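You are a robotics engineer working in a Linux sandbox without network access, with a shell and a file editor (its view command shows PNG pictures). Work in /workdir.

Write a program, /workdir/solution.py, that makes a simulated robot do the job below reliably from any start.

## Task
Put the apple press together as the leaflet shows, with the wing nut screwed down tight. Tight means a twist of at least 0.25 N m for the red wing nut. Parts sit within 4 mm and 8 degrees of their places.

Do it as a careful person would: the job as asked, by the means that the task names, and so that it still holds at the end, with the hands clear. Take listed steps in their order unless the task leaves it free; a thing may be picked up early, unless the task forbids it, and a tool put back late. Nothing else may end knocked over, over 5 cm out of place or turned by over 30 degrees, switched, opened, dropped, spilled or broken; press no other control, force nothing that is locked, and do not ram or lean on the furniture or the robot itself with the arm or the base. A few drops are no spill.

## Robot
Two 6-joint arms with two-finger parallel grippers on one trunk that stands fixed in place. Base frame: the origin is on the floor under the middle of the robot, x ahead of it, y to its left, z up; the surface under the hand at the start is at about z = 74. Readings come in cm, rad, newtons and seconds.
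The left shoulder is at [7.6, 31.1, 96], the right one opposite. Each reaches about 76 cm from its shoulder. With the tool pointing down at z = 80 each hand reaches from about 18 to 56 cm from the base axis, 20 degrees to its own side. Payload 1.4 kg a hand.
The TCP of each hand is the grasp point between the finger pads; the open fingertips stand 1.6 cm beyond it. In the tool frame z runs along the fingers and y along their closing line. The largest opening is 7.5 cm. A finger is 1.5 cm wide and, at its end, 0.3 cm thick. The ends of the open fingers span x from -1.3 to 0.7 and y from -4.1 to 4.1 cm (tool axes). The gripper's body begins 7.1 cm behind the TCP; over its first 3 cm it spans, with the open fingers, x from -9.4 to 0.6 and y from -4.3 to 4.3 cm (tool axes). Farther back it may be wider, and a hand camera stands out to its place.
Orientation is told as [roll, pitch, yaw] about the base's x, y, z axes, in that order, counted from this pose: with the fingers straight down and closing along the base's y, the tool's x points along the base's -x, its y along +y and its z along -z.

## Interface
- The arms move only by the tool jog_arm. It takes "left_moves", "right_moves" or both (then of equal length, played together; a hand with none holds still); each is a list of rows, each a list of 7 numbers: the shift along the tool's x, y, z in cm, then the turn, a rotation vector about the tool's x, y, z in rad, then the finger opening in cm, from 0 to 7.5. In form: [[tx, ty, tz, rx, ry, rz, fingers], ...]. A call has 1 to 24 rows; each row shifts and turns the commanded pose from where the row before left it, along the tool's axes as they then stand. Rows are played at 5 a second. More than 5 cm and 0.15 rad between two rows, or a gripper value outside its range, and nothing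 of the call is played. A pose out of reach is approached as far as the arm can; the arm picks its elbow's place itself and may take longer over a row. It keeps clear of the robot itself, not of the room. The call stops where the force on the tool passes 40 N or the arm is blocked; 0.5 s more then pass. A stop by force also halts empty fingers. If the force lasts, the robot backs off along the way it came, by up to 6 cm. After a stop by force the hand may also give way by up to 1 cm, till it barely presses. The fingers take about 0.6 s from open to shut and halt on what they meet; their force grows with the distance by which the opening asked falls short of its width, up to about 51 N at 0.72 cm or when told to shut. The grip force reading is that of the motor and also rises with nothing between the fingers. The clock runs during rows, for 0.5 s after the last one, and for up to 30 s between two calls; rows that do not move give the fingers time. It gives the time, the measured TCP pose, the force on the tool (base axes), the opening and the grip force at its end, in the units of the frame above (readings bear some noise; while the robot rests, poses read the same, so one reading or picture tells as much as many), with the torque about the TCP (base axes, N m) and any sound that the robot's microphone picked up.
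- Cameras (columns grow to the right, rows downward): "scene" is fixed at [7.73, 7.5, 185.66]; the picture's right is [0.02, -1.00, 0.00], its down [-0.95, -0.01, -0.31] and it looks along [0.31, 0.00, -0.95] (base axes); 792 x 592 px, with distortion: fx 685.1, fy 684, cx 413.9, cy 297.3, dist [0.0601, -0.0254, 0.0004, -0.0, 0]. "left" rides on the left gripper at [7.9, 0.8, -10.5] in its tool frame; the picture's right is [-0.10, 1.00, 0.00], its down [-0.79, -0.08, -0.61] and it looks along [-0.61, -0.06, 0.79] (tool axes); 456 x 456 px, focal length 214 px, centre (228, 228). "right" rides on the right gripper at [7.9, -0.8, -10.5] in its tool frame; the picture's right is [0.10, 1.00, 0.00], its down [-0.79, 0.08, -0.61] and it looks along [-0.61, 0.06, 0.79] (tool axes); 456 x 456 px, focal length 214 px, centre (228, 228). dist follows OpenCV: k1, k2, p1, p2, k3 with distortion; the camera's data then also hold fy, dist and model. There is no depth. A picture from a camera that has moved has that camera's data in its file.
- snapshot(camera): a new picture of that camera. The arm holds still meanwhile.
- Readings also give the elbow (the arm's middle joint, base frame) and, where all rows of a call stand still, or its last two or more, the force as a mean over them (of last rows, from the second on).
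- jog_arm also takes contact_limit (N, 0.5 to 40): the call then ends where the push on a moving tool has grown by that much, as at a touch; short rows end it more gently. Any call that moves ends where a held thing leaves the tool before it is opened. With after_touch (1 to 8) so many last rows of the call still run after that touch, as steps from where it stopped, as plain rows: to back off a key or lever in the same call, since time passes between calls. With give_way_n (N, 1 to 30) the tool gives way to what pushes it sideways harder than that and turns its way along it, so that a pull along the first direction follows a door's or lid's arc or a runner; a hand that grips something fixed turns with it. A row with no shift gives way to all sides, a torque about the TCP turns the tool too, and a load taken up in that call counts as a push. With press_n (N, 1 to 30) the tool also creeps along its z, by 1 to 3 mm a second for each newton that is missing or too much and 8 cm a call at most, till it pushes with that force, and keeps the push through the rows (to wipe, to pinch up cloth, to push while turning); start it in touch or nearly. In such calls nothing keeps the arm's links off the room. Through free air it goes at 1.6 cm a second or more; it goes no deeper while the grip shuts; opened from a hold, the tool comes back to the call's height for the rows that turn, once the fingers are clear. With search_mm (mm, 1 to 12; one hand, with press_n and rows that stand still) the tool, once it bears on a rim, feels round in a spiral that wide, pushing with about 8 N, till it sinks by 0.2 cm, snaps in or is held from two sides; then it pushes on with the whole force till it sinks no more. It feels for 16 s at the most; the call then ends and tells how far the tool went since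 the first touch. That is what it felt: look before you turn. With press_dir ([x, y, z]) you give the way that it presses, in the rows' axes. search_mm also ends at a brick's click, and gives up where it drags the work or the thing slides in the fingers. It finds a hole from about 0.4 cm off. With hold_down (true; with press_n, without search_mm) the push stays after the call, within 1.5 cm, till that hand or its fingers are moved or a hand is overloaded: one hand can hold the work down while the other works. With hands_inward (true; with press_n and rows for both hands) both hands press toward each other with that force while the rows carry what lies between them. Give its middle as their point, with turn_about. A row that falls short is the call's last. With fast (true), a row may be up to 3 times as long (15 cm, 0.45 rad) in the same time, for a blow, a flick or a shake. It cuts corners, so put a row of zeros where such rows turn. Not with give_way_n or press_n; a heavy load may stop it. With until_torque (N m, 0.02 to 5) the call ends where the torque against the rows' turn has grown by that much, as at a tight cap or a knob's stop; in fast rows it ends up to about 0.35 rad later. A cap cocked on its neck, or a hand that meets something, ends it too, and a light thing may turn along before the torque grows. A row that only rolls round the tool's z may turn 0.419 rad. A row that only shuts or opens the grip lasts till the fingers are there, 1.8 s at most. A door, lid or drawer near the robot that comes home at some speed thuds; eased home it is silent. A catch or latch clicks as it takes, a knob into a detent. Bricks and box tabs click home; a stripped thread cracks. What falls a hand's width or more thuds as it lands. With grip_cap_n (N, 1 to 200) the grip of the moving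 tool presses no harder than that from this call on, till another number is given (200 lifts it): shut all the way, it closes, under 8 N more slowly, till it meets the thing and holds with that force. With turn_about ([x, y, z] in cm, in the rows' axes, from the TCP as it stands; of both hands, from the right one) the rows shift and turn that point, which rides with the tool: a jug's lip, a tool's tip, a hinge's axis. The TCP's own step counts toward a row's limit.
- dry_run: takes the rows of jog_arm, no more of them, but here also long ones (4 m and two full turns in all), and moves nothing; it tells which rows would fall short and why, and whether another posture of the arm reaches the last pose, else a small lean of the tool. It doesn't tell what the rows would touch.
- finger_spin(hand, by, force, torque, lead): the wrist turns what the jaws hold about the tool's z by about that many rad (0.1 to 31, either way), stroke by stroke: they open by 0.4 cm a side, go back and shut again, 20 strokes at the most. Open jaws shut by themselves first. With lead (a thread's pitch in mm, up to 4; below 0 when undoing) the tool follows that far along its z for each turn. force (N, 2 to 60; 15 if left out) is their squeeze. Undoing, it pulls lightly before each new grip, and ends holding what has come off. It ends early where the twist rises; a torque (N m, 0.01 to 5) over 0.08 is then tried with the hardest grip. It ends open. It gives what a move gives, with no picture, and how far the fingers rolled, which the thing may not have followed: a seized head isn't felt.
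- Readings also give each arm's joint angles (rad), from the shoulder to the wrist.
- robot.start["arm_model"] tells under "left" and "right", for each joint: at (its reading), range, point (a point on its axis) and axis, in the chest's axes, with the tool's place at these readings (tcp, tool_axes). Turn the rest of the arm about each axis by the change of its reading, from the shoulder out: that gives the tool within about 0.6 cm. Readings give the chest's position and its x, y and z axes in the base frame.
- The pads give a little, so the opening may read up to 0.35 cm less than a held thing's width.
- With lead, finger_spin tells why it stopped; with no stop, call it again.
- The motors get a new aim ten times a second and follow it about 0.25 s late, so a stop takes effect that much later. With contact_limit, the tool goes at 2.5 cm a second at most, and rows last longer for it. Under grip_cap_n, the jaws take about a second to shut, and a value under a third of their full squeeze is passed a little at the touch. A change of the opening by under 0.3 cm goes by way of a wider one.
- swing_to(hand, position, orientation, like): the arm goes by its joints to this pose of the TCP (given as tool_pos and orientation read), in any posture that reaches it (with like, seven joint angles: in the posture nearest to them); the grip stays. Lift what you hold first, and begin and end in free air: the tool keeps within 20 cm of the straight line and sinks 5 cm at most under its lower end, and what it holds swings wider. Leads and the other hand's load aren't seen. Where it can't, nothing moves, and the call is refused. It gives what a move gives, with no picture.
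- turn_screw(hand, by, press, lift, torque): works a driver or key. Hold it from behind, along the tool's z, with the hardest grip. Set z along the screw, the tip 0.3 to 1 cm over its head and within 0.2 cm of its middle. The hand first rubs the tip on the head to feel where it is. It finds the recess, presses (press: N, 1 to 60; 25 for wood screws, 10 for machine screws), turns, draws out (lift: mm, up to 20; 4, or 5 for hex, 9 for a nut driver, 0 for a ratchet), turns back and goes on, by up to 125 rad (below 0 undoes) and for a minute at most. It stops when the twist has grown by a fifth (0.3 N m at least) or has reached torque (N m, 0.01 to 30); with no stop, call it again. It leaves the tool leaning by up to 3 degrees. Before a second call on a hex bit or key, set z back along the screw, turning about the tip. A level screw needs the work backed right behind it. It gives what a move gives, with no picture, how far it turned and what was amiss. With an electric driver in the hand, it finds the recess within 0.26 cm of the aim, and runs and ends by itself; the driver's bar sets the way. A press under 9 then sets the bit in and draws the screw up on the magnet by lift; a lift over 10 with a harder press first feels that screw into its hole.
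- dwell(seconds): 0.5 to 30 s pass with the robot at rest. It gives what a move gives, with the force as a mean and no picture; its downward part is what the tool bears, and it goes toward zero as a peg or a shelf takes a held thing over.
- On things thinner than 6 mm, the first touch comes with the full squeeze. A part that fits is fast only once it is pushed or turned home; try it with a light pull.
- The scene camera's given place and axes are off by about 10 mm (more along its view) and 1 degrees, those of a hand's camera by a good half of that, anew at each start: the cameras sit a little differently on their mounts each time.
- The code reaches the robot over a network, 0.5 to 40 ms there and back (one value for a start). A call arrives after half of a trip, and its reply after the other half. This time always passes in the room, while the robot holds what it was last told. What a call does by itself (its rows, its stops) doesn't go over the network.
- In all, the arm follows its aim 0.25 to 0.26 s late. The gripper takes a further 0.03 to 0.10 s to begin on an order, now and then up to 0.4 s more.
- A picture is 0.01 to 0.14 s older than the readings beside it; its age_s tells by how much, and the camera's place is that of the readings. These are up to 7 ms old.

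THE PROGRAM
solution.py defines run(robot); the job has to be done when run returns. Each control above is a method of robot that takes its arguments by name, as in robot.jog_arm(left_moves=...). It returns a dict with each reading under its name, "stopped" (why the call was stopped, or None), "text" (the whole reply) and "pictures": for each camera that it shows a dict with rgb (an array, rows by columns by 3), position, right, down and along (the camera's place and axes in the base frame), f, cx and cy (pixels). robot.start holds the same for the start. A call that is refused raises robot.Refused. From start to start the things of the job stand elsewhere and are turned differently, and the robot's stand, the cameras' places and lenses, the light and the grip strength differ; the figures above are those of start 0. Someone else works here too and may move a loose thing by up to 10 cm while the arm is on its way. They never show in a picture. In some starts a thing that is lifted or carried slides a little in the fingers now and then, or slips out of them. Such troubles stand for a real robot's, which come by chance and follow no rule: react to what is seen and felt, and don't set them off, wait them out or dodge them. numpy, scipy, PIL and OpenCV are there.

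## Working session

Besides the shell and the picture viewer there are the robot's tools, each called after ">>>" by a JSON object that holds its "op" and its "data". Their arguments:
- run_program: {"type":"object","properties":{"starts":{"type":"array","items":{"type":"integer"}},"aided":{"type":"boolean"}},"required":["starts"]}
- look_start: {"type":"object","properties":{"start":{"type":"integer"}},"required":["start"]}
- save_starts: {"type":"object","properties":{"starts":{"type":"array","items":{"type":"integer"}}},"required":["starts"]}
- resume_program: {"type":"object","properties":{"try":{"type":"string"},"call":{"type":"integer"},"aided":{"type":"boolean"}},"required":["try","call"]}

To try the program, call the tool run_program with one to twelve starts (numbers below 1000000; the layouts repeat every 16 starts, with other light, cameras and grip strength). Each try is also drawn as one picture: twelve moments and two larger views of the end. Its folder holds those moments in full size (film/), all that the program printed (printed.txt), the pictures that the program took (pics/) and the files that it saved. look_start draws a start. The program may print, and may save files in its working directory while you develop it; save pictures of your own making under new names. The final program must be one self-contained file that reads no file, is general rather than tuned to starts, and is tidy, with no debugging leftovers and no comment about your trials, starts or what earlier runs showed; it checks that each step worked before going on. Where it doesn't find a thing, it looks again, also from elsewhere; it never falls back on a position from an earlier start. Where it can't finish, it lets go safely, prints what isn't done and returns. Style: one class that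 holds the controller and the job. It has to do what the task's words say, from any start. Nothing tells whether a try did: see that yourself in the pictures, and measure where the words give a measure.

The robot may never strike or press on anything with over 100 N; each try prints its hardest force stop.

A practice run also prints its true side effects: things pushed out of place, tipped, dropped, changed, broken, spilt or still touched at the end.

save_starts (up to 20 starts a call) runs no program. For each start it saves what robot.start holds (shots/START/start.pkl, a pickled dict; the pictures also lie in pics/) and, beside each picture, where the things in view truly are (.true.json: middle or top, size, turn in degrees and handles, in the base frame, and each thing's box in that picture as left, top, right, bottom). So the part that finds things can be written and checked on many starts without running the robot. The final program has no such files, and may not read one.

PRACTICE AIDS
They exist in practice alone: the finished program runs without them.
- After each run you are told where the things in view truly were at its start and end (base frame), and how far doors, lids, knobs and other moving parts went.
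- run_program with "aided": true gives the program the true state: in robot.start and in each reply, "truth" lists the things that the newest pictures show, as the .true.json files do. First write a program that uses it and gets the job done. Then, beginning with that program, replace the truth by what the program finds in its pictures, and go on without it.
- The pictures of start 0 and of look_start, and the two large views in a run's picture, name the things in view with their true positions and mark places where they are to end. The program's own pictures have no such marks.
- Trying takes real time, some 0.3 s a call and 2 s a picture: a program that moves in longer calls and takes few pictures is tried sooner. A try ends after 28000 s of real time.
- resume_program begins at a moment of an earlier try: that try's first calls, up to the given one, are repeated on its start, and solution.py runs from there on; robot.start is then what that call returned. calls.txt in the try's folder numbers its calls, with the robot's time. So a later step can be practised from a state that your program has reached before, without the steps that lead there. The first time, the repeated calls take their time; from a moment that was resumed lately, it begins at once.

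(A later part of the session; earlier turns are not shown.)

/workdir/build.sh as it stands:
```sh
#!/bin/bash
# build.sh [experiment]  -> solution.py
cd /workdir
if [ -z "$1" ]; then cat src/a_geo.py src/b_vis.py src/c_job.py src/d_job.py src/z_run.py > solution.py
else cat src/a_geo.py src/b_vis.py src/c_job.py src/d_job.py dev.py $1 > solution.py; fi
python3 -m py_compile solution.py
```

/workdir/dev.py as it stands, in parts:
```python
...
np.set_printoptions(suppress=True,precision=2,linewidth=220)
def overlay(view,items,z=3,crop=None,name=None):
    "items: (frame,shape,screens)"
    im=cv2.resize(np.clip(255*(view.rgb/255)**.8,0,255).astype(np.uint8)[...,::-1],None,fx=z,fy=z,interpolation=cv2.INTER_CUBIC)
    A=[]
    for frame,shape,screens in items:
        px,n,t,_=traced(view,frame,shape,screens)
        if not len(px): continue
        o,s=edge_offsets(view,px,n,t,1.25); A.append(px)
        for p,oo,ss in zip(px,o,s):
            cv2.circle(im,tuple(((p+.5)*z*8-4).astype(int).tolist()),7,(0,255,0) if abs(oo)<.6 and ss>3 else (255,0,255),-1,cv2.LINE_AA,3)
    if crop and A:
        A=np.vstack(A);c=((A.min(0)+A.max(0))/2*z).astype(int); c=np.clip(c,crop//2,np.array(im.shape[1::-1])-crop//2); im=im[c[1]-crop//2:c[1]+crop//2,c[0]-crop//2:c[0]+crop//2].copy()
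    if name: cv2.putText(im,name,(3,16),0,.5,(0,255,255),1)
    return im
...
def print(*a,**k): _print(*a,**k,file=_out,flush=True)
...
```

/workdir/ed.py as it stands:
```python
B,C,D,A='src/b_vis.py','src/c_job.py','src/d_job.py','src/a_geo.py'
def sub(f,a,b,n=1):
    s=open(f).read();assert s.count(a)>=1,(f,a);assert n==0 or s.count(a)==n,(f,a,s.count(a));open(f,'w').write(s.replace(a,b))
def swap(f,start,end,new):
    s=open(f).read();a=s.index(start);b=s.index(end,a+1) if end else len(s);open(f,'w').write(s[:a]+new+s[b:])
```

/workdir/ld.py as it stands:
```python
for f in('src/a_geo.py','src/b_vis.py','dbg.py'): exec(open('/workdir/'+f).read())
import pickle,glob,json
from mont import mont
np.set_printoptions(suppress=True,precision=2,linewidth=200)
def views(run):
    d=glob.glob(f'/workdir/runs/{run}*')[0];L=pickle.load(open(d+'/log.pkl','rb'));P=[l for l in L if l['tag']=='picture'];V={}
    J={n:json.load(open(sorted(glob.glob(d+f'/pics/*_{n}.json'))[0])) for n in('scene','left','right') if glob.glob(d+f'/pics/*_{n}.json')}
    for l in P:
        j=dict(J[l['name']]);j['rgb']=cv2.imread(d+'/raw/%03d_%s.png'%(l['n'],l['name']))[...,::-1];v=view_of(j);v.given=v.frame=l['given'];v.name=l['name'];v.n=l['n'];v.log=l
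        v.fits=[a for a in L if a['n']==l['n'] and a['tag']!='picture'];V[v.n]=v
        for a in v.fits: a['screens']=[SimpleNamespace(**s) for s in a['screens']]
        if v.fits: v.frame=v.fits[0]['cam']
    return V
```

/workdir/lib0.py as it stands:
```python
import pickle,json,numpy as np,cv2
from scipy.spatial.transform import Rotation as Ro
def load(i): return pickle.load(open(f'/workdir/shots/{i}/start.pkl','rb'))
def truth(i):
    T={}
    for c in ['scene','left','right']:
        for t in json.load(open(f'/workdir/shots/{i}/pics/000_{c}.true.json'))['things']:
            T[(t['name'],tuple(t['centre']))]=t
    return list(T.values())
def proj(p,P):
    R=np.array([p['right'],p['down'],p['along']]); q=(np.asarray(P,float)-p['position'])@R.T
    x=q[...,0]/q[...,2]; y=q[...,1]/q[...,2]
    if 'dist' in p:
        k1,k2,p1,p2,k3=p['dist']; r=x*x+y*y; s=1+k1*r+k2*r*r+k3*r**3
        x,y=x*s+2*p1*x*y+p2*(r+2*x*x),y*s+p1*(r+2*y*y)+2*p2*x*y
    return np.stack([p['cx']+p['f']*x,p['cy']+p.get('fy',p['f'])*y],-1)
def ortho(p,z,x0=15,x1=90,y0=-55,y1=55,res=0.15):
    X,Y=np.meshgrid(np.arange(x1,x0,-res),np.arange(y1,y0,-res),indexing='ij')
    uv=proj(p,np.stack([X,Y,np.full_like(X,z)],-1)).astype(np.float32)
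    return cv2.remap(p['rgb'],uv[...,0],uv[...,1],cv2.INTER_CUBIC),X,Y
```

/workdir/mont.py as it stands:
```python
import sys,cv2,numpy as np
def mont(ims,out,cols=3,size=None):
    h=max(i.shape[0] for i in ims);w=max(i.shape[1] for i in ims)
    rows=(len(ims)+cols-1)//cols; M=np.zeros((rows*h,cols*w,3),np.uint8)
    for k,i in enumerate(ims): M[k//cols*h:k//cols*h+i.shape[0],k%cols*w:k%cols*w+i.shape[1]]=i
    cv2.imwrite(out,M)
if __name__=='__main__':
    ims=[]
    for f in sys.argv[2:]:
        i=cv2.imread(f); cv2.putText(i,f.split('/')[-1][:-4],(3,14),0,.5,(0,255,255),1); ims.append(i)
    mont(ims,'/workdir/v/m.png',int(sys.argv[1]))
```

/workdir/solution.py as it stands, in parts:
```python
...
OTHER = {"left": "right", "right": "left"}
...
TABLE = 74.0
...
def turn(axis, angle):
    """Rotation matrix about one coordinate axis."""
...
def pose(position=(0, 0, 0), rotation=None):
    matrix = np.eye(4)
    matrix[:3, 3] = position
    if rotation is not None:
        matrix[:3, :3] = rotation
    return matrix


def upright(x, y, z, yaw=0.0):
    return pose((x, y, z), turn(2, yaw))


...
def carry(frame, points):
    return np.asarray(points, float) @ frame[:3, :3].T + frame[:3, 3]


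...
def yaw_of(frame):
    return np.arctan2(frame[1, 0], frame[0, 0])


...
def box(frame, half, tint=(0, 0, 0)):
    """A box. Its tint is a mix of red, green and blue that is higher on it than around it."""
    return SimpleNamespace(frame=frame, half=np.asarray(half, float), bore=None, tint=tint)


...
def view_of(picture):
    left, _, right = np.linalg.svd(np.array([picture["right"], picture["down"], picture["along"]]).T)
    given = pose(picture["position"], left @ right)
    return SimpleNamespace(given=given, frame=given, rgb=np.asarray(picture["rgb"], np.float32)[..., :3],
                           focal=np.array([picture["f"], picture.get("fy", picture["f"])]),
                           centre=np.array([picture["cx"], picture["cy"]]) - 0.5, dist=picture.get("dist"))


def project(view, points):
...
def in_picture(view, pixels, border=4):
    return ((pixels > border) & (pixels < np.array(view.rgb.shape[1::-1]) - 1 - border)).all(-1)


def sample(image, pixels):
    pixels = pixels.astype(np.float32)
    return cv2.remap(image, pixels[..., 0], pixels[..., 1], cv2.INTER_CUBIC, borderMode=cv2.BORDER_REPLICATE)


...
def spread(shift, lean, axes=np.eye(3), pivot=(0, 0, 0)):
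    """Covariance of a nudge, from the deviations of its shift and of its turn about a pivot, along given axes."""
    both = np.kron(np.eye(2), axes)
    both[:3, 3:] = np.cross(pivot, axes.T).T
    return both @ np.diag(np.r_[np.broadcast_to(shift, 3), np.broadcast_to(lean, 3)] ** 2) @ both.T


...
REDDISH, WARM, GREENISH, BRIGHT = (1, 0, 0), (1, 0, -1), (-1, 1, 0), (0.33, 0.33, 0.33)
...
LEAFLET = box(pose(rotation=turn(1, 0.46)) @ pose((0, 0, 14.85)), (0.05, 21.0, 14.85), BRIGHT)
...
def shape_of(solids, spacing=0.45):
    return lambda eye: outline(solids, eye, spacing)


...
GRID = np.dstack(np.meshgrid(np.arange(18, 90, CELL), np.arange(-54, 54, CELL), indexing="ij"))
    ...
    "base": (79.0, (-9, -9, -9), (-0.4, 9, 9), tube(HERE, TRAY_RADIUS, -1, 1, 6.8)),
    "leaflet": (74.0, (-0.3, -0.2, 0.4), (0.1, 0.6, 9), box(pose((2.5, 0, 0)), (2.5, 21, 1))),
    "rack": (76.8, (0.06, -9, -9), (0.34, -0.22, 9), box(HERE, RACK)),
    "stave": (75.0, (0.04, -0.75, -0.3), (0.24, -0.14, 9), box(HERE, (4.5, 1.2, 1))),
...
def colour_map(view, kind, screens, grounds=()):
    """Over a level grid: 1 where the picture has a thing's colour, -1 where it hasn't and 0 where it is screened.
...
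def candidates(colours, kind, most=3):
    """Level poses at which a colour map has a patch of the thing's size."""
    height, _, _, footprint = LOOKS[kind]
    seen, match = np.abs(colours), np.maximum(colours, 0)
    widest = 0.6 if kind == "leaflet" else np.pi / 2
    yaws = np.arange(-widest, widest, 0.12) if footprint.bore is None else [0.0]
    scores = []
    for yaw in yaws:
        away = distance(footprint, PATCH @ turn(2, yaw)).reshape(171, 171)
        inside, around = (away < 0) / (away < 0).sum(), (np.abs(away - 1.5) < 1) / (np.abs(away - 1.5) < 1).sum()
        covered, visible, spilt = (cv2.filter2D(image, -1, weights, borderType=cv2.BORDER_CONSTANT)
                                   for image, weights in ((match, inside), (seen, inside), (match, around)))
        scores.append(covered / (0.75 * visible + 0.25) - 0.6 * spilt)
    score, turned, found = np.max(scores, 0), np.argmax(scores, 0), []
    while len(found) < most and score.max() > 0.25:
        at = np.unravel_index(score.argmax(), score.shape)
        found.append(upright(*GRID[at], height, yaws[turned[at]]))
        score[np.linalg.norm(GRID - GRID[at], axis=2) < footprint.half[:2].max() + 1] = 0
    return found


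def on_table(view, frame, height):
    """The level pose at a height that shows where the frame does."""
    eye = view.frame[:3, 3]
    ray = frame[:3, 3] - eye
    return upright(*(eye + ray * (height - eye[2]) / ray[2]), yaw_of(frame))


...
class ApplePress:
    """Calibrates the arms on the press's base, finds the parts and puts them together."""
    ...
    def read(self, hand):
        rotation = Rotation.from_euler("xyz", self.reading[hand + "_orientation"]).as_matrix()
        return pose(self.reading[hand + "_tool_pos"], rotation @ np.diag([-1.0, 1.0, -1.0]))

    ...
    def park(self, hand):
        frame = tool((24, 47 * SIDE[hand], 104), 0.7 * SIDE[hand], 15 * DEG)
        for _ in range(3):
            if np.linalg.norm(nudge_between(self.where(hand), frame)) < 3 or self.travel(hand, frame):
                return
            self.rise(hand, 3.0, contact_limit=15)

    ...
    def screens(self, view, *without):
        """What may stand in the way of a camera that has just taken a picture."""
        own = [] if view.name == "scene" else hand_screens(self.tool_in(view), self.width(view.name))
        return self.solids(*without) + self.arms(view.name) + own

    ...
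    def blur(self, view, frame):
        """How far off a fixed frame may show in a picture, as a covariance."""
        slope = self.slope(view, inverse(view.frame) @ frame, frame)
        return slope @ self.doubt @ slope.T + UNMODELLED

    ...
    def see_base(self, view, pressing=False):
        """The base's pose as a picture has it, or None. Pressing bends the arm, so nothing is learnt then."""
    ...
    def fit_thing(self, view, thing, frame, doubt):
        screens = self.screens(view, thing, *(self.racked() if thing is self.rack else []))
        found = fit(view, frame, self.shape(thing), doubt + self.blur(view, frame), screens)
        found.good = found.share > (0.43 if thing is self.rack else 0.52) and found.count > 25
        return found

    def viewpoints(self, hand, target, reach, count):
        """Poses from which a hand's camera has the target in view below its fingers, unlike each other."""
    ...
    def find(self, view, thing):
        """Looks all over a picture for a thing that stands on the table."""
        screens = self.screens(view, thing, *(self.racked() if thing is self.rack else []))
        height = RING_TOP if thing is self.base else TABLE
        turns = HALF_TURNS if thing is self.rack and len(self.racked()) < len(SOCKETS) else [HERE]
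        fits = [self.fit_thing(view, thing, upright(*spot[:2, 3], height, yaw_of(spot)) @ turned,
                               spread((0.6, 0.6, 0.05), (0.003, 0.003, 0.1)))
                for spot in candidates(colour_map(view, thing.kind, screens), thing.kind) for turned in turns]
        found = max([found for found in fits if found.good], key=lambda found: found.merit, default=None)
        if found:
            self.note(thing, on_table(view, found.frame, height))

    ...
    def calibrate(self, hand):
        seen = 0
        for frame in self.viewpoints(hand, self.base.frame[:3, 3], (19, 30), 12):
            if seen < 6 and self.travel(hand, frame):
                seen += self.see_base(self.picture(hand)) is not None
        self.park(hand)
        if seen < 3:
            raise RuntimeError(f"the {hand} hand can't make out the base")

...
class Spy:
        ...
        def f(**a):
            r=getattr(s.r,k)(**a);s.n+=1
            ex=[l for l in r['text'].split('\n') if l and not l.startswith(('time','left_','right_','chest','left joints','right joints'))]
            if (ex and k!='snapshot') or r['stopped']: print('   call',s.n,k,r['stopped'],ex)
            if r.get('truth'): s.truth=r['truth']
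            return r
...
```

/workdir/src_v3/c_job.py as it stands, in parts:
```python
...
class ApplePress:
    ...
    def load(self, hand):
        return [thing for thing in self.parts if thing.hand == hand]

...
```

View /workdir/v/m.png

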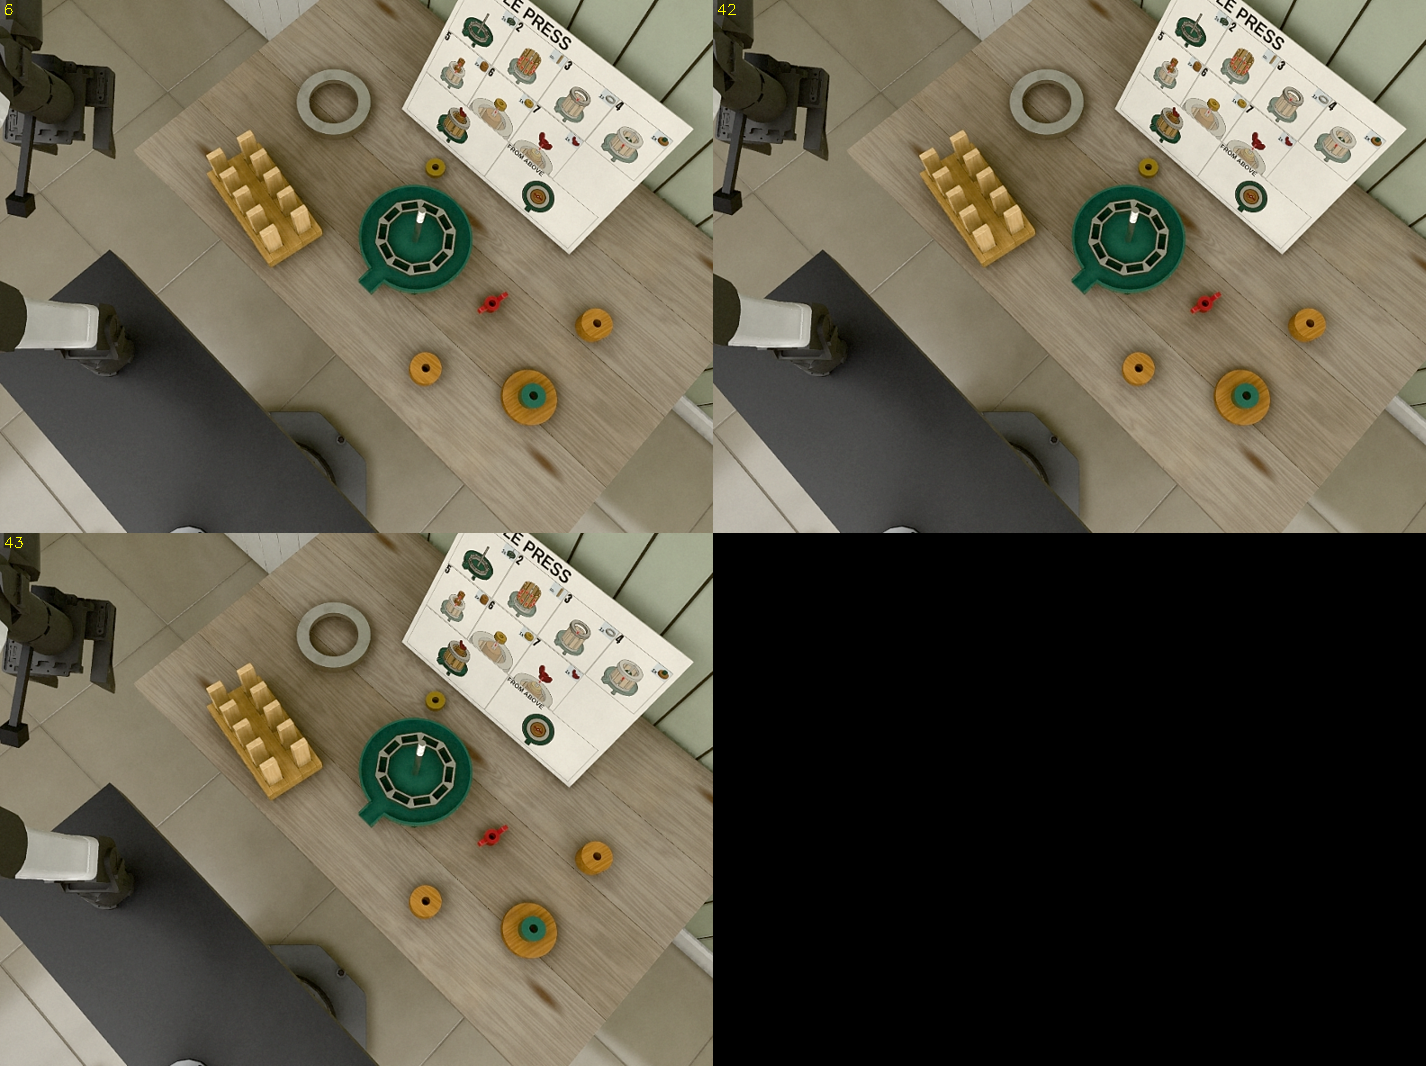

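```bash
cd /workdir && cat an1.py; cat t10.py | head -50; ls shots/0 shots/0/pics; python3 -c "
import pickle
s=pickle.load(open('shots/0/start.pkl','rb'));print(s.keys());print(s['pictures']['scene'].keys())"; head -c 900 shots/0/pics/*scene*.true.json
```

```text
from ld import *
import sys
B=json.load(open('bases.json'))
for run in sys.argv[1:]:
    d=glob.glob(f'runs/{run}*')[0];L=pickle.load(open(d+'/log.pkl','rb'));print('==',run)
    P={l['n']:l for l in L if l['tag']=='picture'}
    tb=B[str(int(d.split('start')[1])%16)]
    ax=np.array([round(tb[0]*2)/2,round(tb[1]*2)/2,RING_TOP])
    for n,p in P.items():
        F=[l for l in L if l['n']==n and l['tag']!='picture']
        ld=[f for f in F if f['tag'].startswith('see_load')];b=[f for f in F if f['tag']=='see_base']
        if not ld or not b: continue
        kind=ld[0]['tag'].split(':')[1];mid={'stave':0,'hoop':.95,'plate':2.15,'spacer':1.75,'collar':.6,'nut':1.5}[kind]
        rel=lambda f,cam:carry(inverse(inverse(b[0]['cam'])@b[0]['frame'])@inverse(cam)@f,(0,0,mid))
        cam=ld[0]['cam'];e=[rel(ld[0]['prior'],cam)]+[rel(f['frame'],cam) for f in ld]
        T=[t for t in p['truth'] if kind in t['name']]
        if not T: continue
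        t=min(T,key=lambda t:np.linalg.norm(np.array(t['centre'])-ax-e[0]));tt=np.array(t['centre'])-ax
        v=cam[:3,2].copy();h=np.arctan2(v[1],v[0]);R=turn(2,h).T
        print(n,kind,p['name'][0],'w%.1f'%p['width'][p['name']],'tilt',t['tilt'],*[(10*R@(x-tt)).round(1) for x in e])
# offline planning test on all layouts
import time,sys,json
exec(open('solution.py').read())
from lib0 import truth,load
np.set_printoptions(suppress=True,precision=1,linewidth=200)
B=json.load(open('bases.json'))
KIND={'beech stave':('stave',0),'steel hoop':('hoop',.95),'round pressing plate':('plate',2.15),'spacer block':('spacer',1.75),'brass thrust collar':('collar',.6),'red wing nut':('nut',1.5)}
class R: Refused=Exception
def make(i):
    r=R();r.start=load(i);j=ApplePress(r);j.reading=dict(r.start)
    for h in HANDS: setp(j,h,tool((24, 47 * SIDE[h], 104), 0.7 * SIDE[h], 15 * DEG))
    v=view_of(r.start['pictures']['scene']);v.name='scene';j.first_base=HERE
    b=B[str(i)];j.note(j.base,upright(b[0],b[1],RING_TOP));j.first_base=j.base.frame
    j.doubt[:3,:3]*=1e-3;DEVIATIONS[:3]=[.06,.06,.003];j.see_base(v)
    j.find(v,j.leaflet);j.find(v,j.rack);T=truth(i)
    for t in j.parts[10:]:
        c=[x for x in T if KIND.get(x['name'],[0])[0]==t.kind and all(o.frame is None or o.kind!=t.kind or np.linalg.norm(o.frame[:2,3]-x['centre'][:2])>1 for o in j.parts)]
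        j.note(t,upright(*c[0]['centre'][:2],TABLE,np.radians(c[0]['yaw'])) if c else upright(40,-12,TABLE))
    j.tabletop=cv2.convexHull(np.vstack([skin(s)[:, :2] for s in j.solids(j.leaflet)]).astype(np.float32))
    return j
def setp(j,h,f):
    j.reading[h+'_tool_pos']=f[:3,3];j.reading[h+'_orientation']=Rotation.from_matrix(f[:3,:3]@np.diag([-1.,1,-1])).as_euler('xyz');j.aim[h]=f
def trav(j,h,f):
    t=time.time();c=route(h,j.where(h),f,j.balls(h),j.obstacles(h),.15*len(j.load(h)),j.random);setp(j,h,f)
    return ('FAIL' if c is None else '%dc'%len(c))+('/%.0fs'%(time.time()-t) if time.time()-t>1.5 else '')
if __name__=='__main__':
  for i in map(int,sys.argv[1:]):
    j=make(i);out=[]
    while j.open_places():
        fr=j.open_places();k=PLACES[fr[0]].kind;t=time.time()
        w=j.plan_stave([s for s in j.loose('stave') if s.slot is None][:1] or j.racked()) if k=='stave' else j.plan_part(j.loose(k)[0],fr[0]);dt=time.time()-t
        if not np.isfinite(w.cost): out.append(k+' NOWAY');th=j.loose(k)[0];th.slot=None;th.place=fr[0];th.frame=j.base.frame@PLACES[fr[0]].frame;continue
        if not hasattr(w,'place'):
            r=j.best_rest(w.hand,w.thing,w.hold,w.then);w.thing.slot=None;j.note(w.thing,r.frame);out.append('relay %s %s %.0f'%(w.hand[0],r.frame[:2,3],w.cost)+' plan%.0fs'%dt);continue
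        h,th=w.hand,w.thing;o=OTHER[h];a=trav(j,o,tool((24, 47 * SIDE[o], 104), 0.7 * SIDE[o], 15 * DEG)) if j.where(o)[2,3]<103 else ''
        j.opening[h]=j.reading[h+'_gripper_width']=w.hold.width+1.6;g=th.frame@j.best_pick(h,th,w.hold)[1]@w.hold.frame
        b=trav(j,h,shifted(g,3.6*UP));th.hand=h;th.slot=None;th.in_hand=inverse(w.hold.frame);j.opening[h]=0;j.reading[h+'_gripper_width']=w.hold.width
        seat=j.base.frame@PLACES[w.place].frame@w.turned;c=trav(j,h,shifted(seat,(PLACES[w.place].mouth+1.3)*UP)@w.hold.frame)
        eye=carry(seat@w.hold.frame,j.mount[h][:3,3])+2.5*UP;bl=k=='stave' and hidden(j.solids(th),eye,carry(seat,[(0,0,-2),UP])).any();a+='FBLIND'*int(bl)
        j.note(th,seat);th.place=w.place;j.reading[h+'_gripper_width']=w.hold.width+.9
        setp(j,h,shifted(seat@w.hold.frame,(3.3+w.early if w.place<11 else max(3.3,94.75-(seat@w.hold.frame)[2,3]))*UP))
        out.append('%s%s%d:%.0f%s %s'%(w.place if k=='stave' else k[:3]+' ',h[0]+('T' if w.hold.width==1.2 else ''),round(np.arccos(-w.hold.frame[2,2])/DEG),w.cost,' e%.1f'%w.early if w.early else '',','.join(x for x in(a,b,c) if 'F' in x or '/' in x))+(' plan%.0fs'%dt if dt>6 else ''))
    h,hold,first=j.plan_strokes();print(i,'|'.join(out),'| strokes',h,round(np.arccos(-hold.frame[2,2])/DEG),round(first/DEG),flush=True)
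shots/0:
pics
start.pkl

shots/0/pics:
000_left.json
000_left.png
000_left.true.json
000_right.json
000_right.png
000_right.true.json
000_scene.json
000_scene.png
000_scene.true.json
dict_keys(['stopped', 'text', 'time', 'left_tool_pos', 'left_orientation', 'left_force', 'left_ft_torque', 'left_gripper_width', 'left_grip_force', 'left_joint angles', 'left_elbow', 'right_tool_pos', 'right_orientation', 'right_force', 'right_ft_torque', 'right_gripper_width', 'right_grip_force', 'right_joint angles', 'right_elbow', 'chest position', 'chest axes', 'pictures', 'arm_model'])
dict_keys(['position', 'right', 'down', 'along', 'f', 'cx', 'cy', 'fy', 'dist', 'model', 'age_s', 'rgb'])
{"time_s": 0.0, "things": [{"name": "beech stave", "centre": [44.8, 30.9, 80.0], "size": [1.2, 2.8, 10.0], "yaw": -101.0, "tilt": 0, "foot_top_z": [75.0, 85.0], "box": [259, 268, 280, 303]}, {"name": "beech stave", "centre": [44.0, 26.7, 80.0], "size": [1.2, 2.8, 10.0], "yaw": -101.0, "tilt": 0, "foot_top_z": [75.0, 85.0], "box": [285, 273, 305, 308]}, {"name": "beech stave", "centre": [43.3, 22.6, 80.0], "size": [1.2, 2.8, 10.0], "yaw": -101.0, "tilt": 0, "foot_top_z": [75.0, 85.0], "box": [312, 278, 329, 313]}, {"name": "beech stave", "centre": [42.5, 18.5, 80.0], "size": [1.2, 2.8, 10.0], "yaw": -101.0, "tilt": 0, "foot_top_z": [75.0, 85.0], "box": [338, 284, 354, 318]}, {"name": "beech stave", "centre": [41.7, 14.3, 80.0], "size": [1.2, 2.8, 10.0], "yaw": -101.0, "tilt": 0, "foot_top_z": [75.0, 85.0], "box": [364, 289, 378, 323]}, {"name": "beech stave", "centre": [38.9, 32.0, 80.0],
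```

>>> {"op": "save_starts", "data": {"starts": [116,117,118,119,120,121,122,123,124,125,126,127,128,129,130,131]}}

```text
shots/116: start.pkl, pics/000_scene.true.json, pics/000_right.true.json, pics/000_left.true.json
shots/117: start.pkl, pics/000_scene.true.json, pics/000_right.true.json, pics/000_left.true.json
shots/118: start.pkl, pics/000_scene.true.json, pics/000_right.true.json, pics/000_left.true.json
shots/119: start.pkl, pics/000_scene.true.json, pics/000_right.true.json, pics/000_left.true.json
shots/120: start.pkl, pics/000_scene.true.json, pics/000_right.true.json, pics/000_left.true.json
shots/121: start.pkl, pics/000_scene.true.json, pics/000_right.true.json, pics/000_left.true.json
shots/122: start.pkl, pics/000_scene.true.json, pics/000_right.true.json, pics/000_left.true.json
shots/123: start.pkl, pics/000_scene.true.json, pics/000_right.true.json, pics/000_left.true.json
shots/124: start.pkl, pics/000_scene.true.json, pics/000_right.true.json, pics/000_left.true.json
shots/125: start.pkl, pics/000_scene.true.json, pics/000_right.true.json, pics/000_left.true.json
shots/126: start.pkl, pics/000_scene.true.json, pics/000_right.true.json, pics/000_left.true.json
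shots/127: start.pkl, pics/000_scene.true.json, pics/000_right.true.json, pics/000_left.true.json
shots/128: start.pkl, pics/000_scene.true.json, pics/000_right.true.json, pics/000_left.true.json
shots/129: start.pkl, pics/000_scene.true.json, pics/000_right.true.json, pics/000_left.true.json
shots/130: start.pkl, pics/000_scene.true.json, pics/000_right.true.json, pics/000_left.true.json
shots/131: start.pkl, pics/000_scene.true.json, pics/000_right.true.json, pics/000_left.true.json
```

```bash
cd /workdir && cat > e.py <<'E'
from ed import *
sub(B,'''    "leaflet": (74.0, (-0.3, -0.2, 0.4), (0.1, 0.6, 9), box(pose((2.5, 0, 0)), (2.5, 21, 1))),\n''','')
sub(B,'''    widest = 0.6 if kind == "leaflet" else np.pi / 2
    yaws = np.arange(-widest, widest, 0.12) if footprint.bore is None else [0.0]
''','''    yaws = np.arange(0, np.pi, 0.12) if footprint.bore is None else [0.0]
''')
sub(B,'''def on_table(view, frame, height):''','''def leaflet_spot(view, screens, base):
    """The level pose beyond the base at which the leaflet's outline best parts a white inside from a darker outside."""
    ticks = np.linspace(-0.9, 0.9, 7)
    rim = np.array([row for way in (1, -1) for tick in ticks for row in ((0, way, tick, 0, way, 0), (0, tick, way, 0, 0, way))])
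    sides = [carry(LEAFLET.frame, rim[:, :3] * LEAFLET.half + 0.7 * way * rim[:, 3:]) for way in (-1, 1)]
    spots = GRID[::3, ::3][(np.abs(GRID[::3, ::3] - base[:2, 3] - [18, 0]) < [10, 28]).all(2)]
    spots, eye = np.c_[spots, np.full(len(spots), TABLE)], view.frame[:3, 3]
    whiteness, best = np.log(cv2.GaussianBlur(view.rgb, (0, 0), 1.0).min(2) + 20), (-np.inf, None)
    for yaw in np.arange(-0.5, 0.5, 0.04):
        inner, outer = (spots[:, None] + side @ turn(2, yaw).T for side in sides)
        pixels = project(view, inner), project(view, outer)
        seen = in_picture(view, pixels[0]) & in_picture(view, pixels[1]) & ((inner - eye) @ view.frame[:3, 2] > 1)
        score = (seen * np.clip(sample(whiteness, pixels[0]) - sample(whiteness, pixels[1]), -0.1, 0.25)).sum(1)
        best = max(best, (score.max(), upright(*spots[score.argmax()], yaw)), key=lambda found: found[0])
    return best[1]


def on_table(view, frame, height):''')
sub(C,'''        fits = [self.fit_thing(view, thing, upright(*spot[:2, 3], height, yaw_of(spot)) @ turned,
                               spread((0.6, 0.6, 0.05), (0.003, 0.003, 0.1)))
                for spot in candidates(colour_map(view, thing.kind, screens), thing.kind) for turned in turns]
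''','''        spots = [leaflet_spot(view, screens, self.base.frame)] if thing is self.leaflet \\
            else candidates(colour_map(view, thing.kind, screens), thing.kind)
        fits = [self.fit_thing(view, thing, upright(*spot[:2, 3], height, yaw_of(spot)) @ turned,
                               spread((0.6, 0.6, 0.05), (0.003, 0.003, 0.1))) for spot in spots for turned in turns]
''')
sub(C,'''        seen = 0
        for frame in self.viewpoints(hand, self.base''','''        seen = 0
        self.park(OTHER[hand])
        for frame in self.viewpoints(hand, self.base''')
E
python3 e.py; ./build.sh; cat lib0.py | head -20; cat > t17.py <<'E'
import time,sys,json,pickle
exec(open('solution.py').read())
from lib0 import truth,load
np.set_printoptions(suppress=True,precision=1,linewidth=200)
class R: Refused=Exception
_fit=fit;last=[]
def fit(*a,**k):
    r=_fit(*a,**k);last.append(r);return r
for i in map(int,sys.argv[1:]):
    r=R();r.start=load(i);j=ApplePress(r)
    v=view_of(r.start['pictures']['scene']);v.name='scene'
    j.find(v,j.base)
    if j.base.frame is None: print(i,'no base');continue
    j.first_base=j.base.frame;j.see_base(v);t=time.time();j.find(v,j.leaflet);dt=time.time()-t;f=last[-1]
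    s='%d L %s yaw %.0f sh %.2f/%d %.1fs'%(i,(f.frame-j.base.frame)[:2,3],yaw_of(f.frame)*57.3,f.share,f.count,dt)
    T=truth(i);miss=[]
    for t in [j.rack]+j.parts[10:]:
        j.find(v,t)
        if t.frame is None: miss.append(t.kind)
        elif t is not j.rack and min(np.linalg.norm(t.frame[:2,3]-x['centre'][:2]) for x in T)>2: miss.append('WRONG'+t.kind)
    print(s,miss,flush=True)
E
(python3 t17.py 0 1 2 3 4 5 6 7 8 9 10 11 12 13 14 15 > o1.txt &  python3 t17.py 128 129 130 131 116 117 118 119 120 121 122 123 124 125 126 127 > o2.txt; wait); paste o1.txt o2.txt | column -t -s$'\t'
```

```text
import pickle,json,numpy as np,cv2
from scipy.spatial.transform import Rotation as Ro
def load(i): return pickle.load(open(f'/workdir/shots/{i}/start.pkl','rb'))
def truth(i):
    T={}
    for c in ['scene','left','right']:
        for t in json.load(open(f'/workdir/shots/{i}/pics/000_{c}.true.json'))['things']:
            T[(t['name'],tuple(t['centre']))]=t
    return list(T.values())
def proj(p,P):
    R=np.array([p['right'],p['down'],p['along']]); q=(np.asarray(P,float)-p['position'])@R.T
    x=q[...,0]/q[...,2]; y=q[...,1]/q[...,2]
    if 'dist' in p:
        k1,k2,p1,p2,k3=p['dist']; r=x*x+y*y; s=1+k1*r+k2*r*r+k3*r**3
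        x,y=x*s+2*p1*x*y+p2*(r+2*x*x),y*s+p1*(r+2*y*y)+2*p2*x*y
    return np.stack([p['cx']+p['f']*x,p['cy']+p.get('fy',p['f'])*y],-1)
def ortho(p,z,x0=15,x1=90,y0=-55,y1=55,res=0.15):
    X,Y=np.meshgrid(np.arange(x1,x0,-res),np.arange(y1,y0,-res),indexing='ij')
    uv=proj(p,np.stack([X,Y,np.full_like(X,z)],-1)).astype(np.float32)
    return cv2.remap(p['rgb'],uv[...,0],uv[...,1],cv2.INTER_CUBIC),X,Ybash: column: command not found
```

```bash
cd /workdir && paste o1.txt o2.txt; python3 an1.py 022_start1/../022_start1 2>/dev/null | head -3; sed -i "s#glob.glob(f'runs/{run}\*')\[0\]#glob.glob(f'runs/{run}')[0]#" an1.py; python3 an1.py 022_start1 | grep "stave" | cut -c1-120 | head -60
```

```text
0 L [19.  -1.6] yaw -2 sh 0.60/204 0.6s ['nut']	128 L [17.5 -1.7] yaw -3 sh 0.85/96 0.6s ['nut']
1 L [19.  -5.6] yaw -0 sh 0.51/237 0.8s ['plate', 'spacer', 'collar']	129 L [18.9 -6. ] yaw -0 sh 0.55/193 0.7s ['spacer']
2 L [19.1 -0.3] yaw -1 sh 0.55/147 0.7s ['WRONGplate', 'spacer', 'collar', 'nut']	130 L [20.2 -0.6] yaw 0 sh 0.43/152 0.7s ['collar', 'nut']
3 L [16.1  5.7] yaw 2 sh 0.47/149 0.5s ['plate']	131 L [16.7  5.4] yaw -1 sh 0.66/204 0.7s ['WRONGplate', 'WRONGspacer', 'WRONGcollar', 'WRONGnut']
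4 L [19.   0.2] yaw 0 sh 0.59/178 0.7s []	116 L [19.  -0.4] yaw -1 sh 0.56/151 0.8s ['spacer']
5 L [16.6 -1.7] yaw 9 sh 0.61/204 0.6s ['spacer', 'spacer']	117 L [16.6 -1.2] yaw 10 sh 0.48/237 0.8s []
6 L [20.6 -0.1] yaw -0 sh 0.59/169 0.6s []	118 L [20.5  0.2] yaw 1 sh 0.61/204 0.6s []
7 L [18.9 -1.4] yaw -2 sh 0.50/151 0.7s ['spacer', 'collar']	119 L [17.6 -1.5] yaw -1 sh 0.57/132 0.5s ['WRONGhoop', 'WRONGplate', 'WRONGspacer', 'spacer', 'collar', 'WRONGnut']
8 L [20.  -1.3] yaw -2 sh 0.63/204 0.6s ['WRONGhoop', 'WRONGplate', 'WRONGspacer', 'spacer', 'WRONGcollar', 'nut']	120 L [18.3 -1.4] yaw -2 sh 0.61/159 0.6s ['WRONGspacer', 'WRONGspacer', 'nut']
9 L [19.1  0.2] yaw 1 sh 0.64/116 0.7s ['WRONGplate', 'WRONGspacer', 'collar', 'WRONGnut']	121 no base
10 L [18.1 -1.6] yaw -2 sh 0.66/146 0.9s ['nut']	122 L [18.5 -1.5] yaw -2 sh 0.93/216 0.8s ['WRONGhoop', 'WRONGplate', 'WRONGspacer', 'WRONGspacer', 'WRONGcollar', 'nut']
11 L [17.1  0.5] yaw 3 sh 0.55/204 0.7s []	123 L [15.5  0.4] yaw 3 sh 0.70/138 0.7s []
12 L [19.9  0.2] yaw 1 sh 0.68/237 0.6s ['WRONGhoop', 'plate', 'WRONGspacer', 'WRONGspacer', 'collar', 'WRONGnut']	124 L [20.2 -0.3] yaw 1 sh 0.46/149 0.6s ['hoop']
13 L [16.3  1.8] yaw -1 sh 0.64/200 0.6s ['spacer', 'nut']	125 L [16.3  1.6] yaw -2 sh 0.64/204 0.7s ['spacer', 'spacer']
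14 L [20.4  0.3] yaw 0 sh 0.54/223 0.7s ['collar']	126 L [20.5  0.1] yaw 0 sh 0.66/204 0.6s []
15 L [18.1  6.6] yaw 2 sh 0.78/105 0.5s []	127 L [18.3  6.3] yaw 1 sh 0.72/109 0.6s ['spacer']
== 022_start1/../022_start1
64 stave r w1.1 tilt 1 [-6.5 -0.9 -0.2] [-4.3 -1.2 -0.6] [-4.3 -1.2 -0.6] [-4.4 -1.  -1.4]
75 stave r w1.1 tilt 1 [-4.6 -1.6 -0.2] [-4.8 -1.3  0.2] [-4.9 -1.3 -0.2] [-5.1 -1.2 -0.4]
90 stave r w1.1 tilt 1 [-3.4 -1.4  0.2] [-3.8 -1.5  0. ] [-7.  -1.4 -1.3] [-7.7 -1.4 -1.6]
104 stave r w1.1 tilt 1 [-7.1 -3.2 -0.8] [-2.1 -3.9 -0. ]
115 stave r w1.1 tilt 1 [-2.5 -4.4  0.6] [-2.5 -4.6  0.6]
127 stave r w1.1 tilt 0 [-1.8 -4.9  0.3] [-2.  -4.8  0.5]
141 stave r w1.1 tilt 1 [-2.1 -4.4  0.6] [-2.  -4.4  0.6]
157 stave l w1.1 tilt 1 [ 5.7 -0.8 -0.8] [ 5.5 -0.9 -0.1]
168 stave l w1.1 tilt 1 [ 5.7 -0.1 -0.5] [ 6.1 -0.3  0.2]
177 stave l w1.1 tilt 1 [ 6.3 -0.6  0.4] [ 6.3 -0.7  0.5]
189 stave l w1.1 tilt 1 [ 6.  -0.6  0.7] [ 5.6 -0.6  0.6]
200 stave l w1.1 tilt 1 [ 5.2 -1.1  0.4] [ 5.  -1.1  0.3]
214 stave l w1.1 tilt 1 [ 5.8 -0.4  0.1] [ 5.8 -0.4  0.2]
227 stave l w1.1 tilt 0 [ 1.1 -2.4 -0.1] [ 3.6 -3.2 -0.1]
243 stave l w1.1 tilt 0 [ 4.2 -3.5 -0.1] [ 4.3 -3.3 -0.1]
256 stave l w1.1 tilt 1 [-0.7 -3.8  4. ] [ 0.5 -4.2  0.3]
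271 stave l w1.1 tilt 0 [ 0.1 -4.3  0.3] [-0.1 -4.4  0.3] [-2.3 -4.4 -0.5] [-1.3 -4.4  0.2]
285 stave l w1.1 tilt 0 [ 0.4 -4.4  0. ] [ 1.5 -4.8  0. ] [ 2.  -4.9  0.1] [ 1.6 -4.9  1.9]
298 stave l w1.1 tilt 1 [ 0.8 -4.5  0.2] [ 0.5 -4.9  0.2] [-2.4 -4.9 -2.1] [-4.1 -4.7  0.7]
312 stave l w1.1 tilt 1 [ 2.4 -3.   0.2] [ 3.4 -3.9 -0.2] [ 1.3 -3.9  1.2] [ 0.2 -3.8  1.8]
325 stave l w1.1 tilt 1 [ 3.8 -3.4  0.1] [ 3.8 -3.5  0.1]
338 stave l w2.7 tilt 1 [ 0.7 -4.1  0.4] [ 1.3 -4.8  0.9]
353 stave l w2.7 tilt 1 [ 0.9 -5.   0.3] [ 1.  -5.2  0.4]
367 stave l w1.1 tilt 1 [ 2.4 -0.2  2.8] [ 2.5 -0.6  2.9] [ 3.2 -0.8  3.9] [ 3.3 -0.8  1.9]
377 stave l w1.1 tilt 2 [2.3 0.  3.5] [ 2.4 -0.8  3.7]
388 stave l w1.1 tilt 1 [2.2 0.5 3. ] [ 2.3 -0.5  3.2]
398 stave l w1.1 tilt 2 [2.5 0.5 3.6] [ 2.4 -0.1  3.7] [-0.8  0.3  1.6] [-2.4  0.4  2.2]
409 stave l w1.1 tilt 2 [ 2.7 -0.3  3.4] [ 2.7 -1.2  3.3] [ 2.3 -1.3  0.5] [ 1.4 -1.3  0.8]
419 stave l w1.1 tilt 2 [2.  0.4 3.3] [ 2.  -0.8  3.4]
430 stave l w1.1 tilt 1 [2.3 0.2 3.3] [ 2.2 -1.4  3.2] [ 2.3 -0.9  4.1] [-0.1 -1.5  0.9]
440 stave l w1.1 tilt 2 [2.3 0.1 3.7] [ 2.1 -1.5  3.6] [ 2.  -0.9  0.6] [ 1.1 -0.9  0.8]
450 stave l w1.1 tilt 2 [ 2.5 -0.1  4.2] [ 2.3 -1.3  4.1]
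464 stave l w1.1 tilt 1 [ 2.6 -0.1  4. ] [ 2.6 -0.1  4. ]
477 stave l w1.1 tilt 2 [-3.6 -2.7 -0.3] [-3.1 -4.  -0.1] [-2.7 -4.  -0.1] [-2.6 -4.  -0.1]
492 stave l w1.1 tilt 1 [-3.8 -2.5 -0.1] [-3.4 -3.6  0.5]
```

```bash
cd /workdir && cat > t18.py <<'E'
import time,sys,json,pickle
exec(open('solution.py').read())
from lib0 import truth,load
from mont import mont
s=open('dev.py').read();exec(s[s.index('def overlay'):s.index('_fit=fit')])
class R: Refused=Exception
_fit=fit;last=[]
def fit(*a,**k):
    r=_fit(*a,**k);last.append((r,a));return r
ims=[]
for i in map(int,sys.argv[1:]):
    r=R();r.start=load(i);j=ApplePress(r)
    v=view_of(r.start['pictures']['scene']);v.name='scene'
    j.find(v,j.base)
    j.first_base=j.base.frame;j.see_base(v);j.find(v,j.leaflet);f,a=last[-1]
    ims.append(overlay(v,[(f.frame,a[2],a[4])],z=2,crop=700,name='%d %.2f'%(i,f.share)))
mont(ims,'v/m.png',2)
E
python3 t18.py 1 130 117 14
```

```text
(no output)
```

View /workdir/v/m.png

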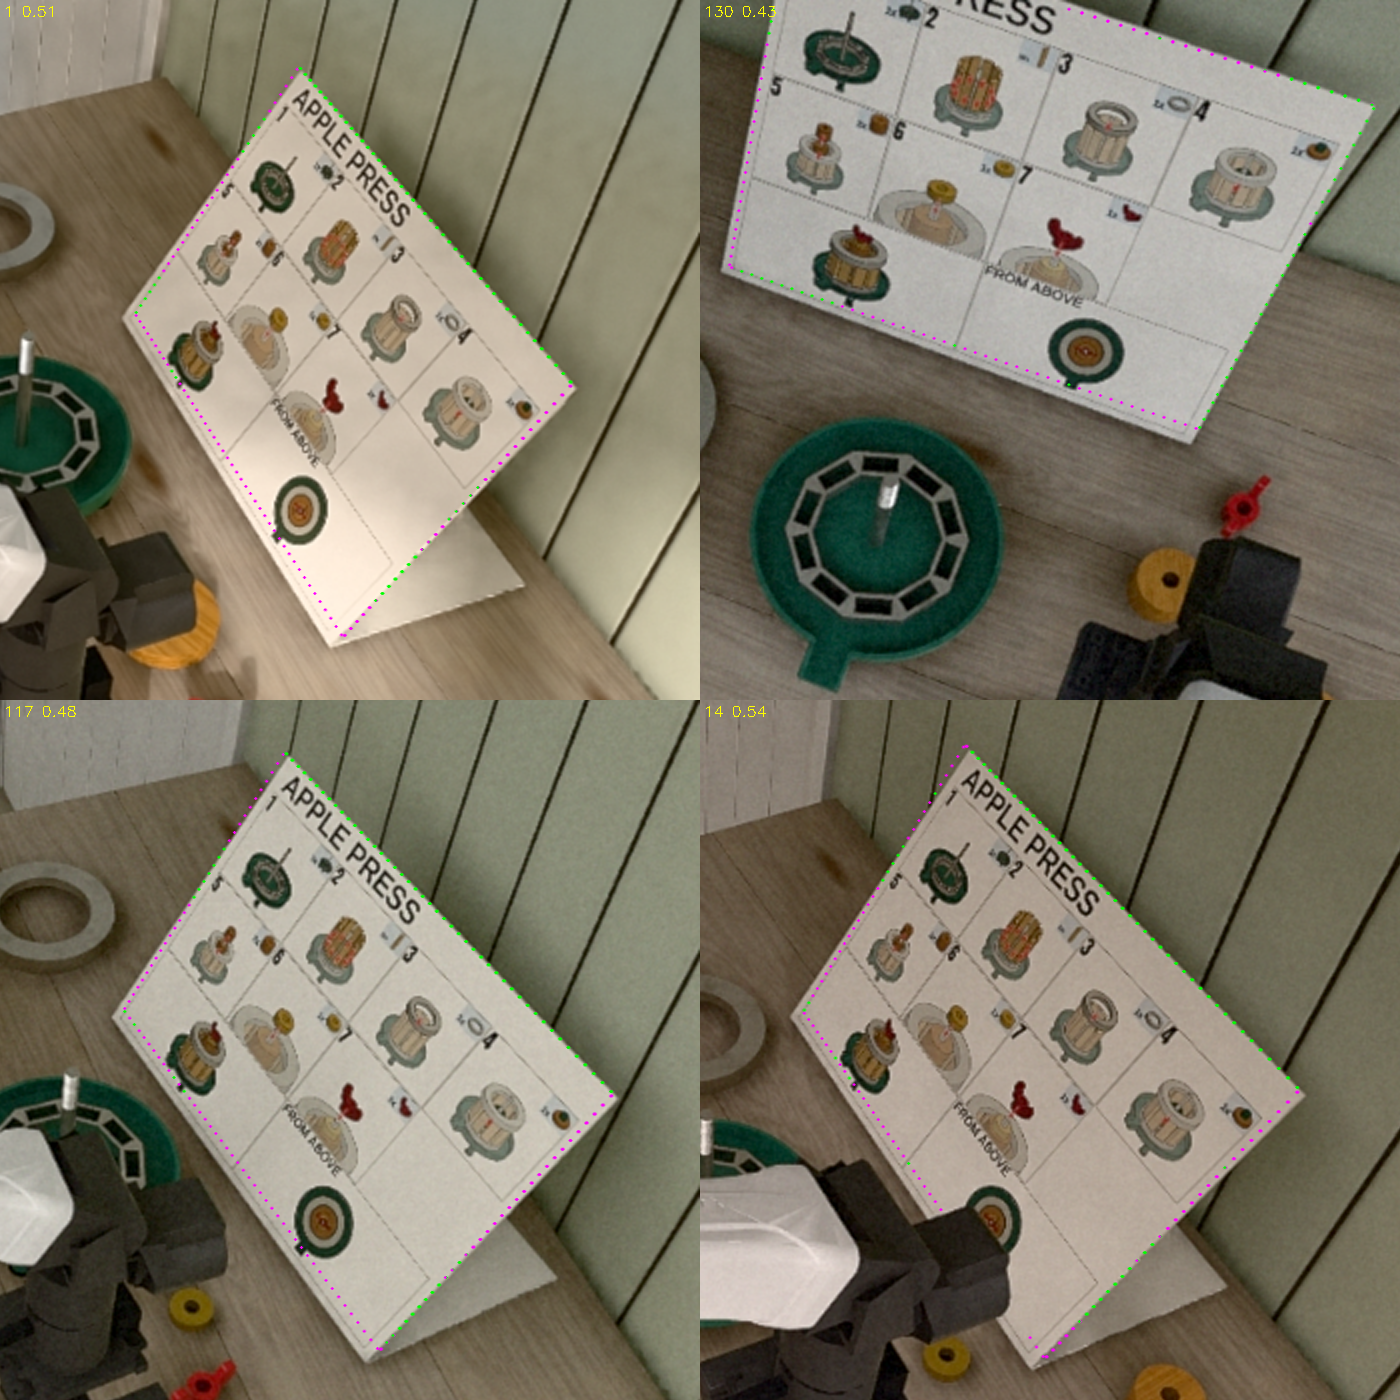

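```bash
cd /workdir && cat > t19.py <<'E'
import time,sys,json,pickle
exec(open('solution.py').read())
from lib0 import truth,load
from scipy.optimize import least_squares
np.set_printoptions(suppress=True,precision=2,linewidth=200)
class R: Refused=Exception
Bs=json.load(open('bases.json'));D=[]
for i in [1,117,14,126,12,8,0,11,118,131,125,122,4,10]:
    r=R();r.start=load(i);j=ApplePress(r)
    v=view_of(r.start['pictures']['scene']);v.name='scene'
    j.find(v,j.base);j.first_base=j.base.frame;j.see_base(v)
    D.append((j,v,leaflet_spot(v,[],j.base.frame),j.screens(v)))
for lean,L,W in [(.46,29.7,21),(.5,29.7,21),(.54,29.7,21),(.5,30.3,21),(.5,30.3,21.3),(.48,30.6,21.3),(.52,29.9,21.15),(.46,30.8,21.3),(.58,29.7,21)]:
    b=box(pose(rotation=turn(1, lean)) @ pose((0, 0, L/2)), (0.05, W, L/2), BRIGHT)
    F=[fit(v,s,shape_of([b],.9),spread((0.6, 0.6, 0.05), (0.003, 0.003, 0.1))+j.blur(v,s),sc) for j,v,s,sc in D]
    sh=np.array([f.share for f in F]);print(lean,L,W,sh.mean().round(3),sh,flush=True)
E
python3 t19.py
```

```text
0.46 29.7 21 0.624 [0.51 0.48 0.54 0.66 0.68 0.63 0.6  0.55 0.61 0.66 0.64 0.93 0.59 0.66]
0.5 29.7 21 0.824 [0.83 0.89 0.86 0.84 0.92 0.78 0.74 0.74 0.76 0.88 0.81 0.95 0.77 0.77]
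0.54 29.7 21 0.857 [0.61 0.9  0.9  0.94 0.94 0.95 0.74 0.73 0.8  0.92 0.89 0.96 0.88 0.84]
0.5 30.3 21 0.936 [0.9  0.94 0.91 0.94 0.96 0.94 0.91 0.93 0.92 0.95 0.94 0.97 0.96 0.95]
0.5 30.3 21.3 0.864 [0.92 0.94 0.92 0.81 0.95 0.8  0.84 0.86 0.92 0.82 0.79 0.97 0.81 0.74]
0.48 30.6 21.3 0.788 [0.76 0.73 0.66 0.81 0.82 0.79 0.77 0.78 0.78 0.79 0.78 0.96 0.81 0.8 ]
0.52 29.9 21.15 0.889 [0.92 0.94 0.83 0.95 0.96 0.74 0.74 0.74 0.93 0.95 0.92 0.96 0.94 0.92]
0.46 30.8 21.3 0.759 [0.66 0.67 0.62 0.81 0.7  0.79 0.75 0.74 0.77 0.77 0.78 0.95 0.8  0.8 ]
0.58 29.7 21 0.769 [0.68 0.69 0.68 0.82 0.72 0.81 0.79 0.73 0.82 0.83 0.8  0.77 0.81 0.82]
```

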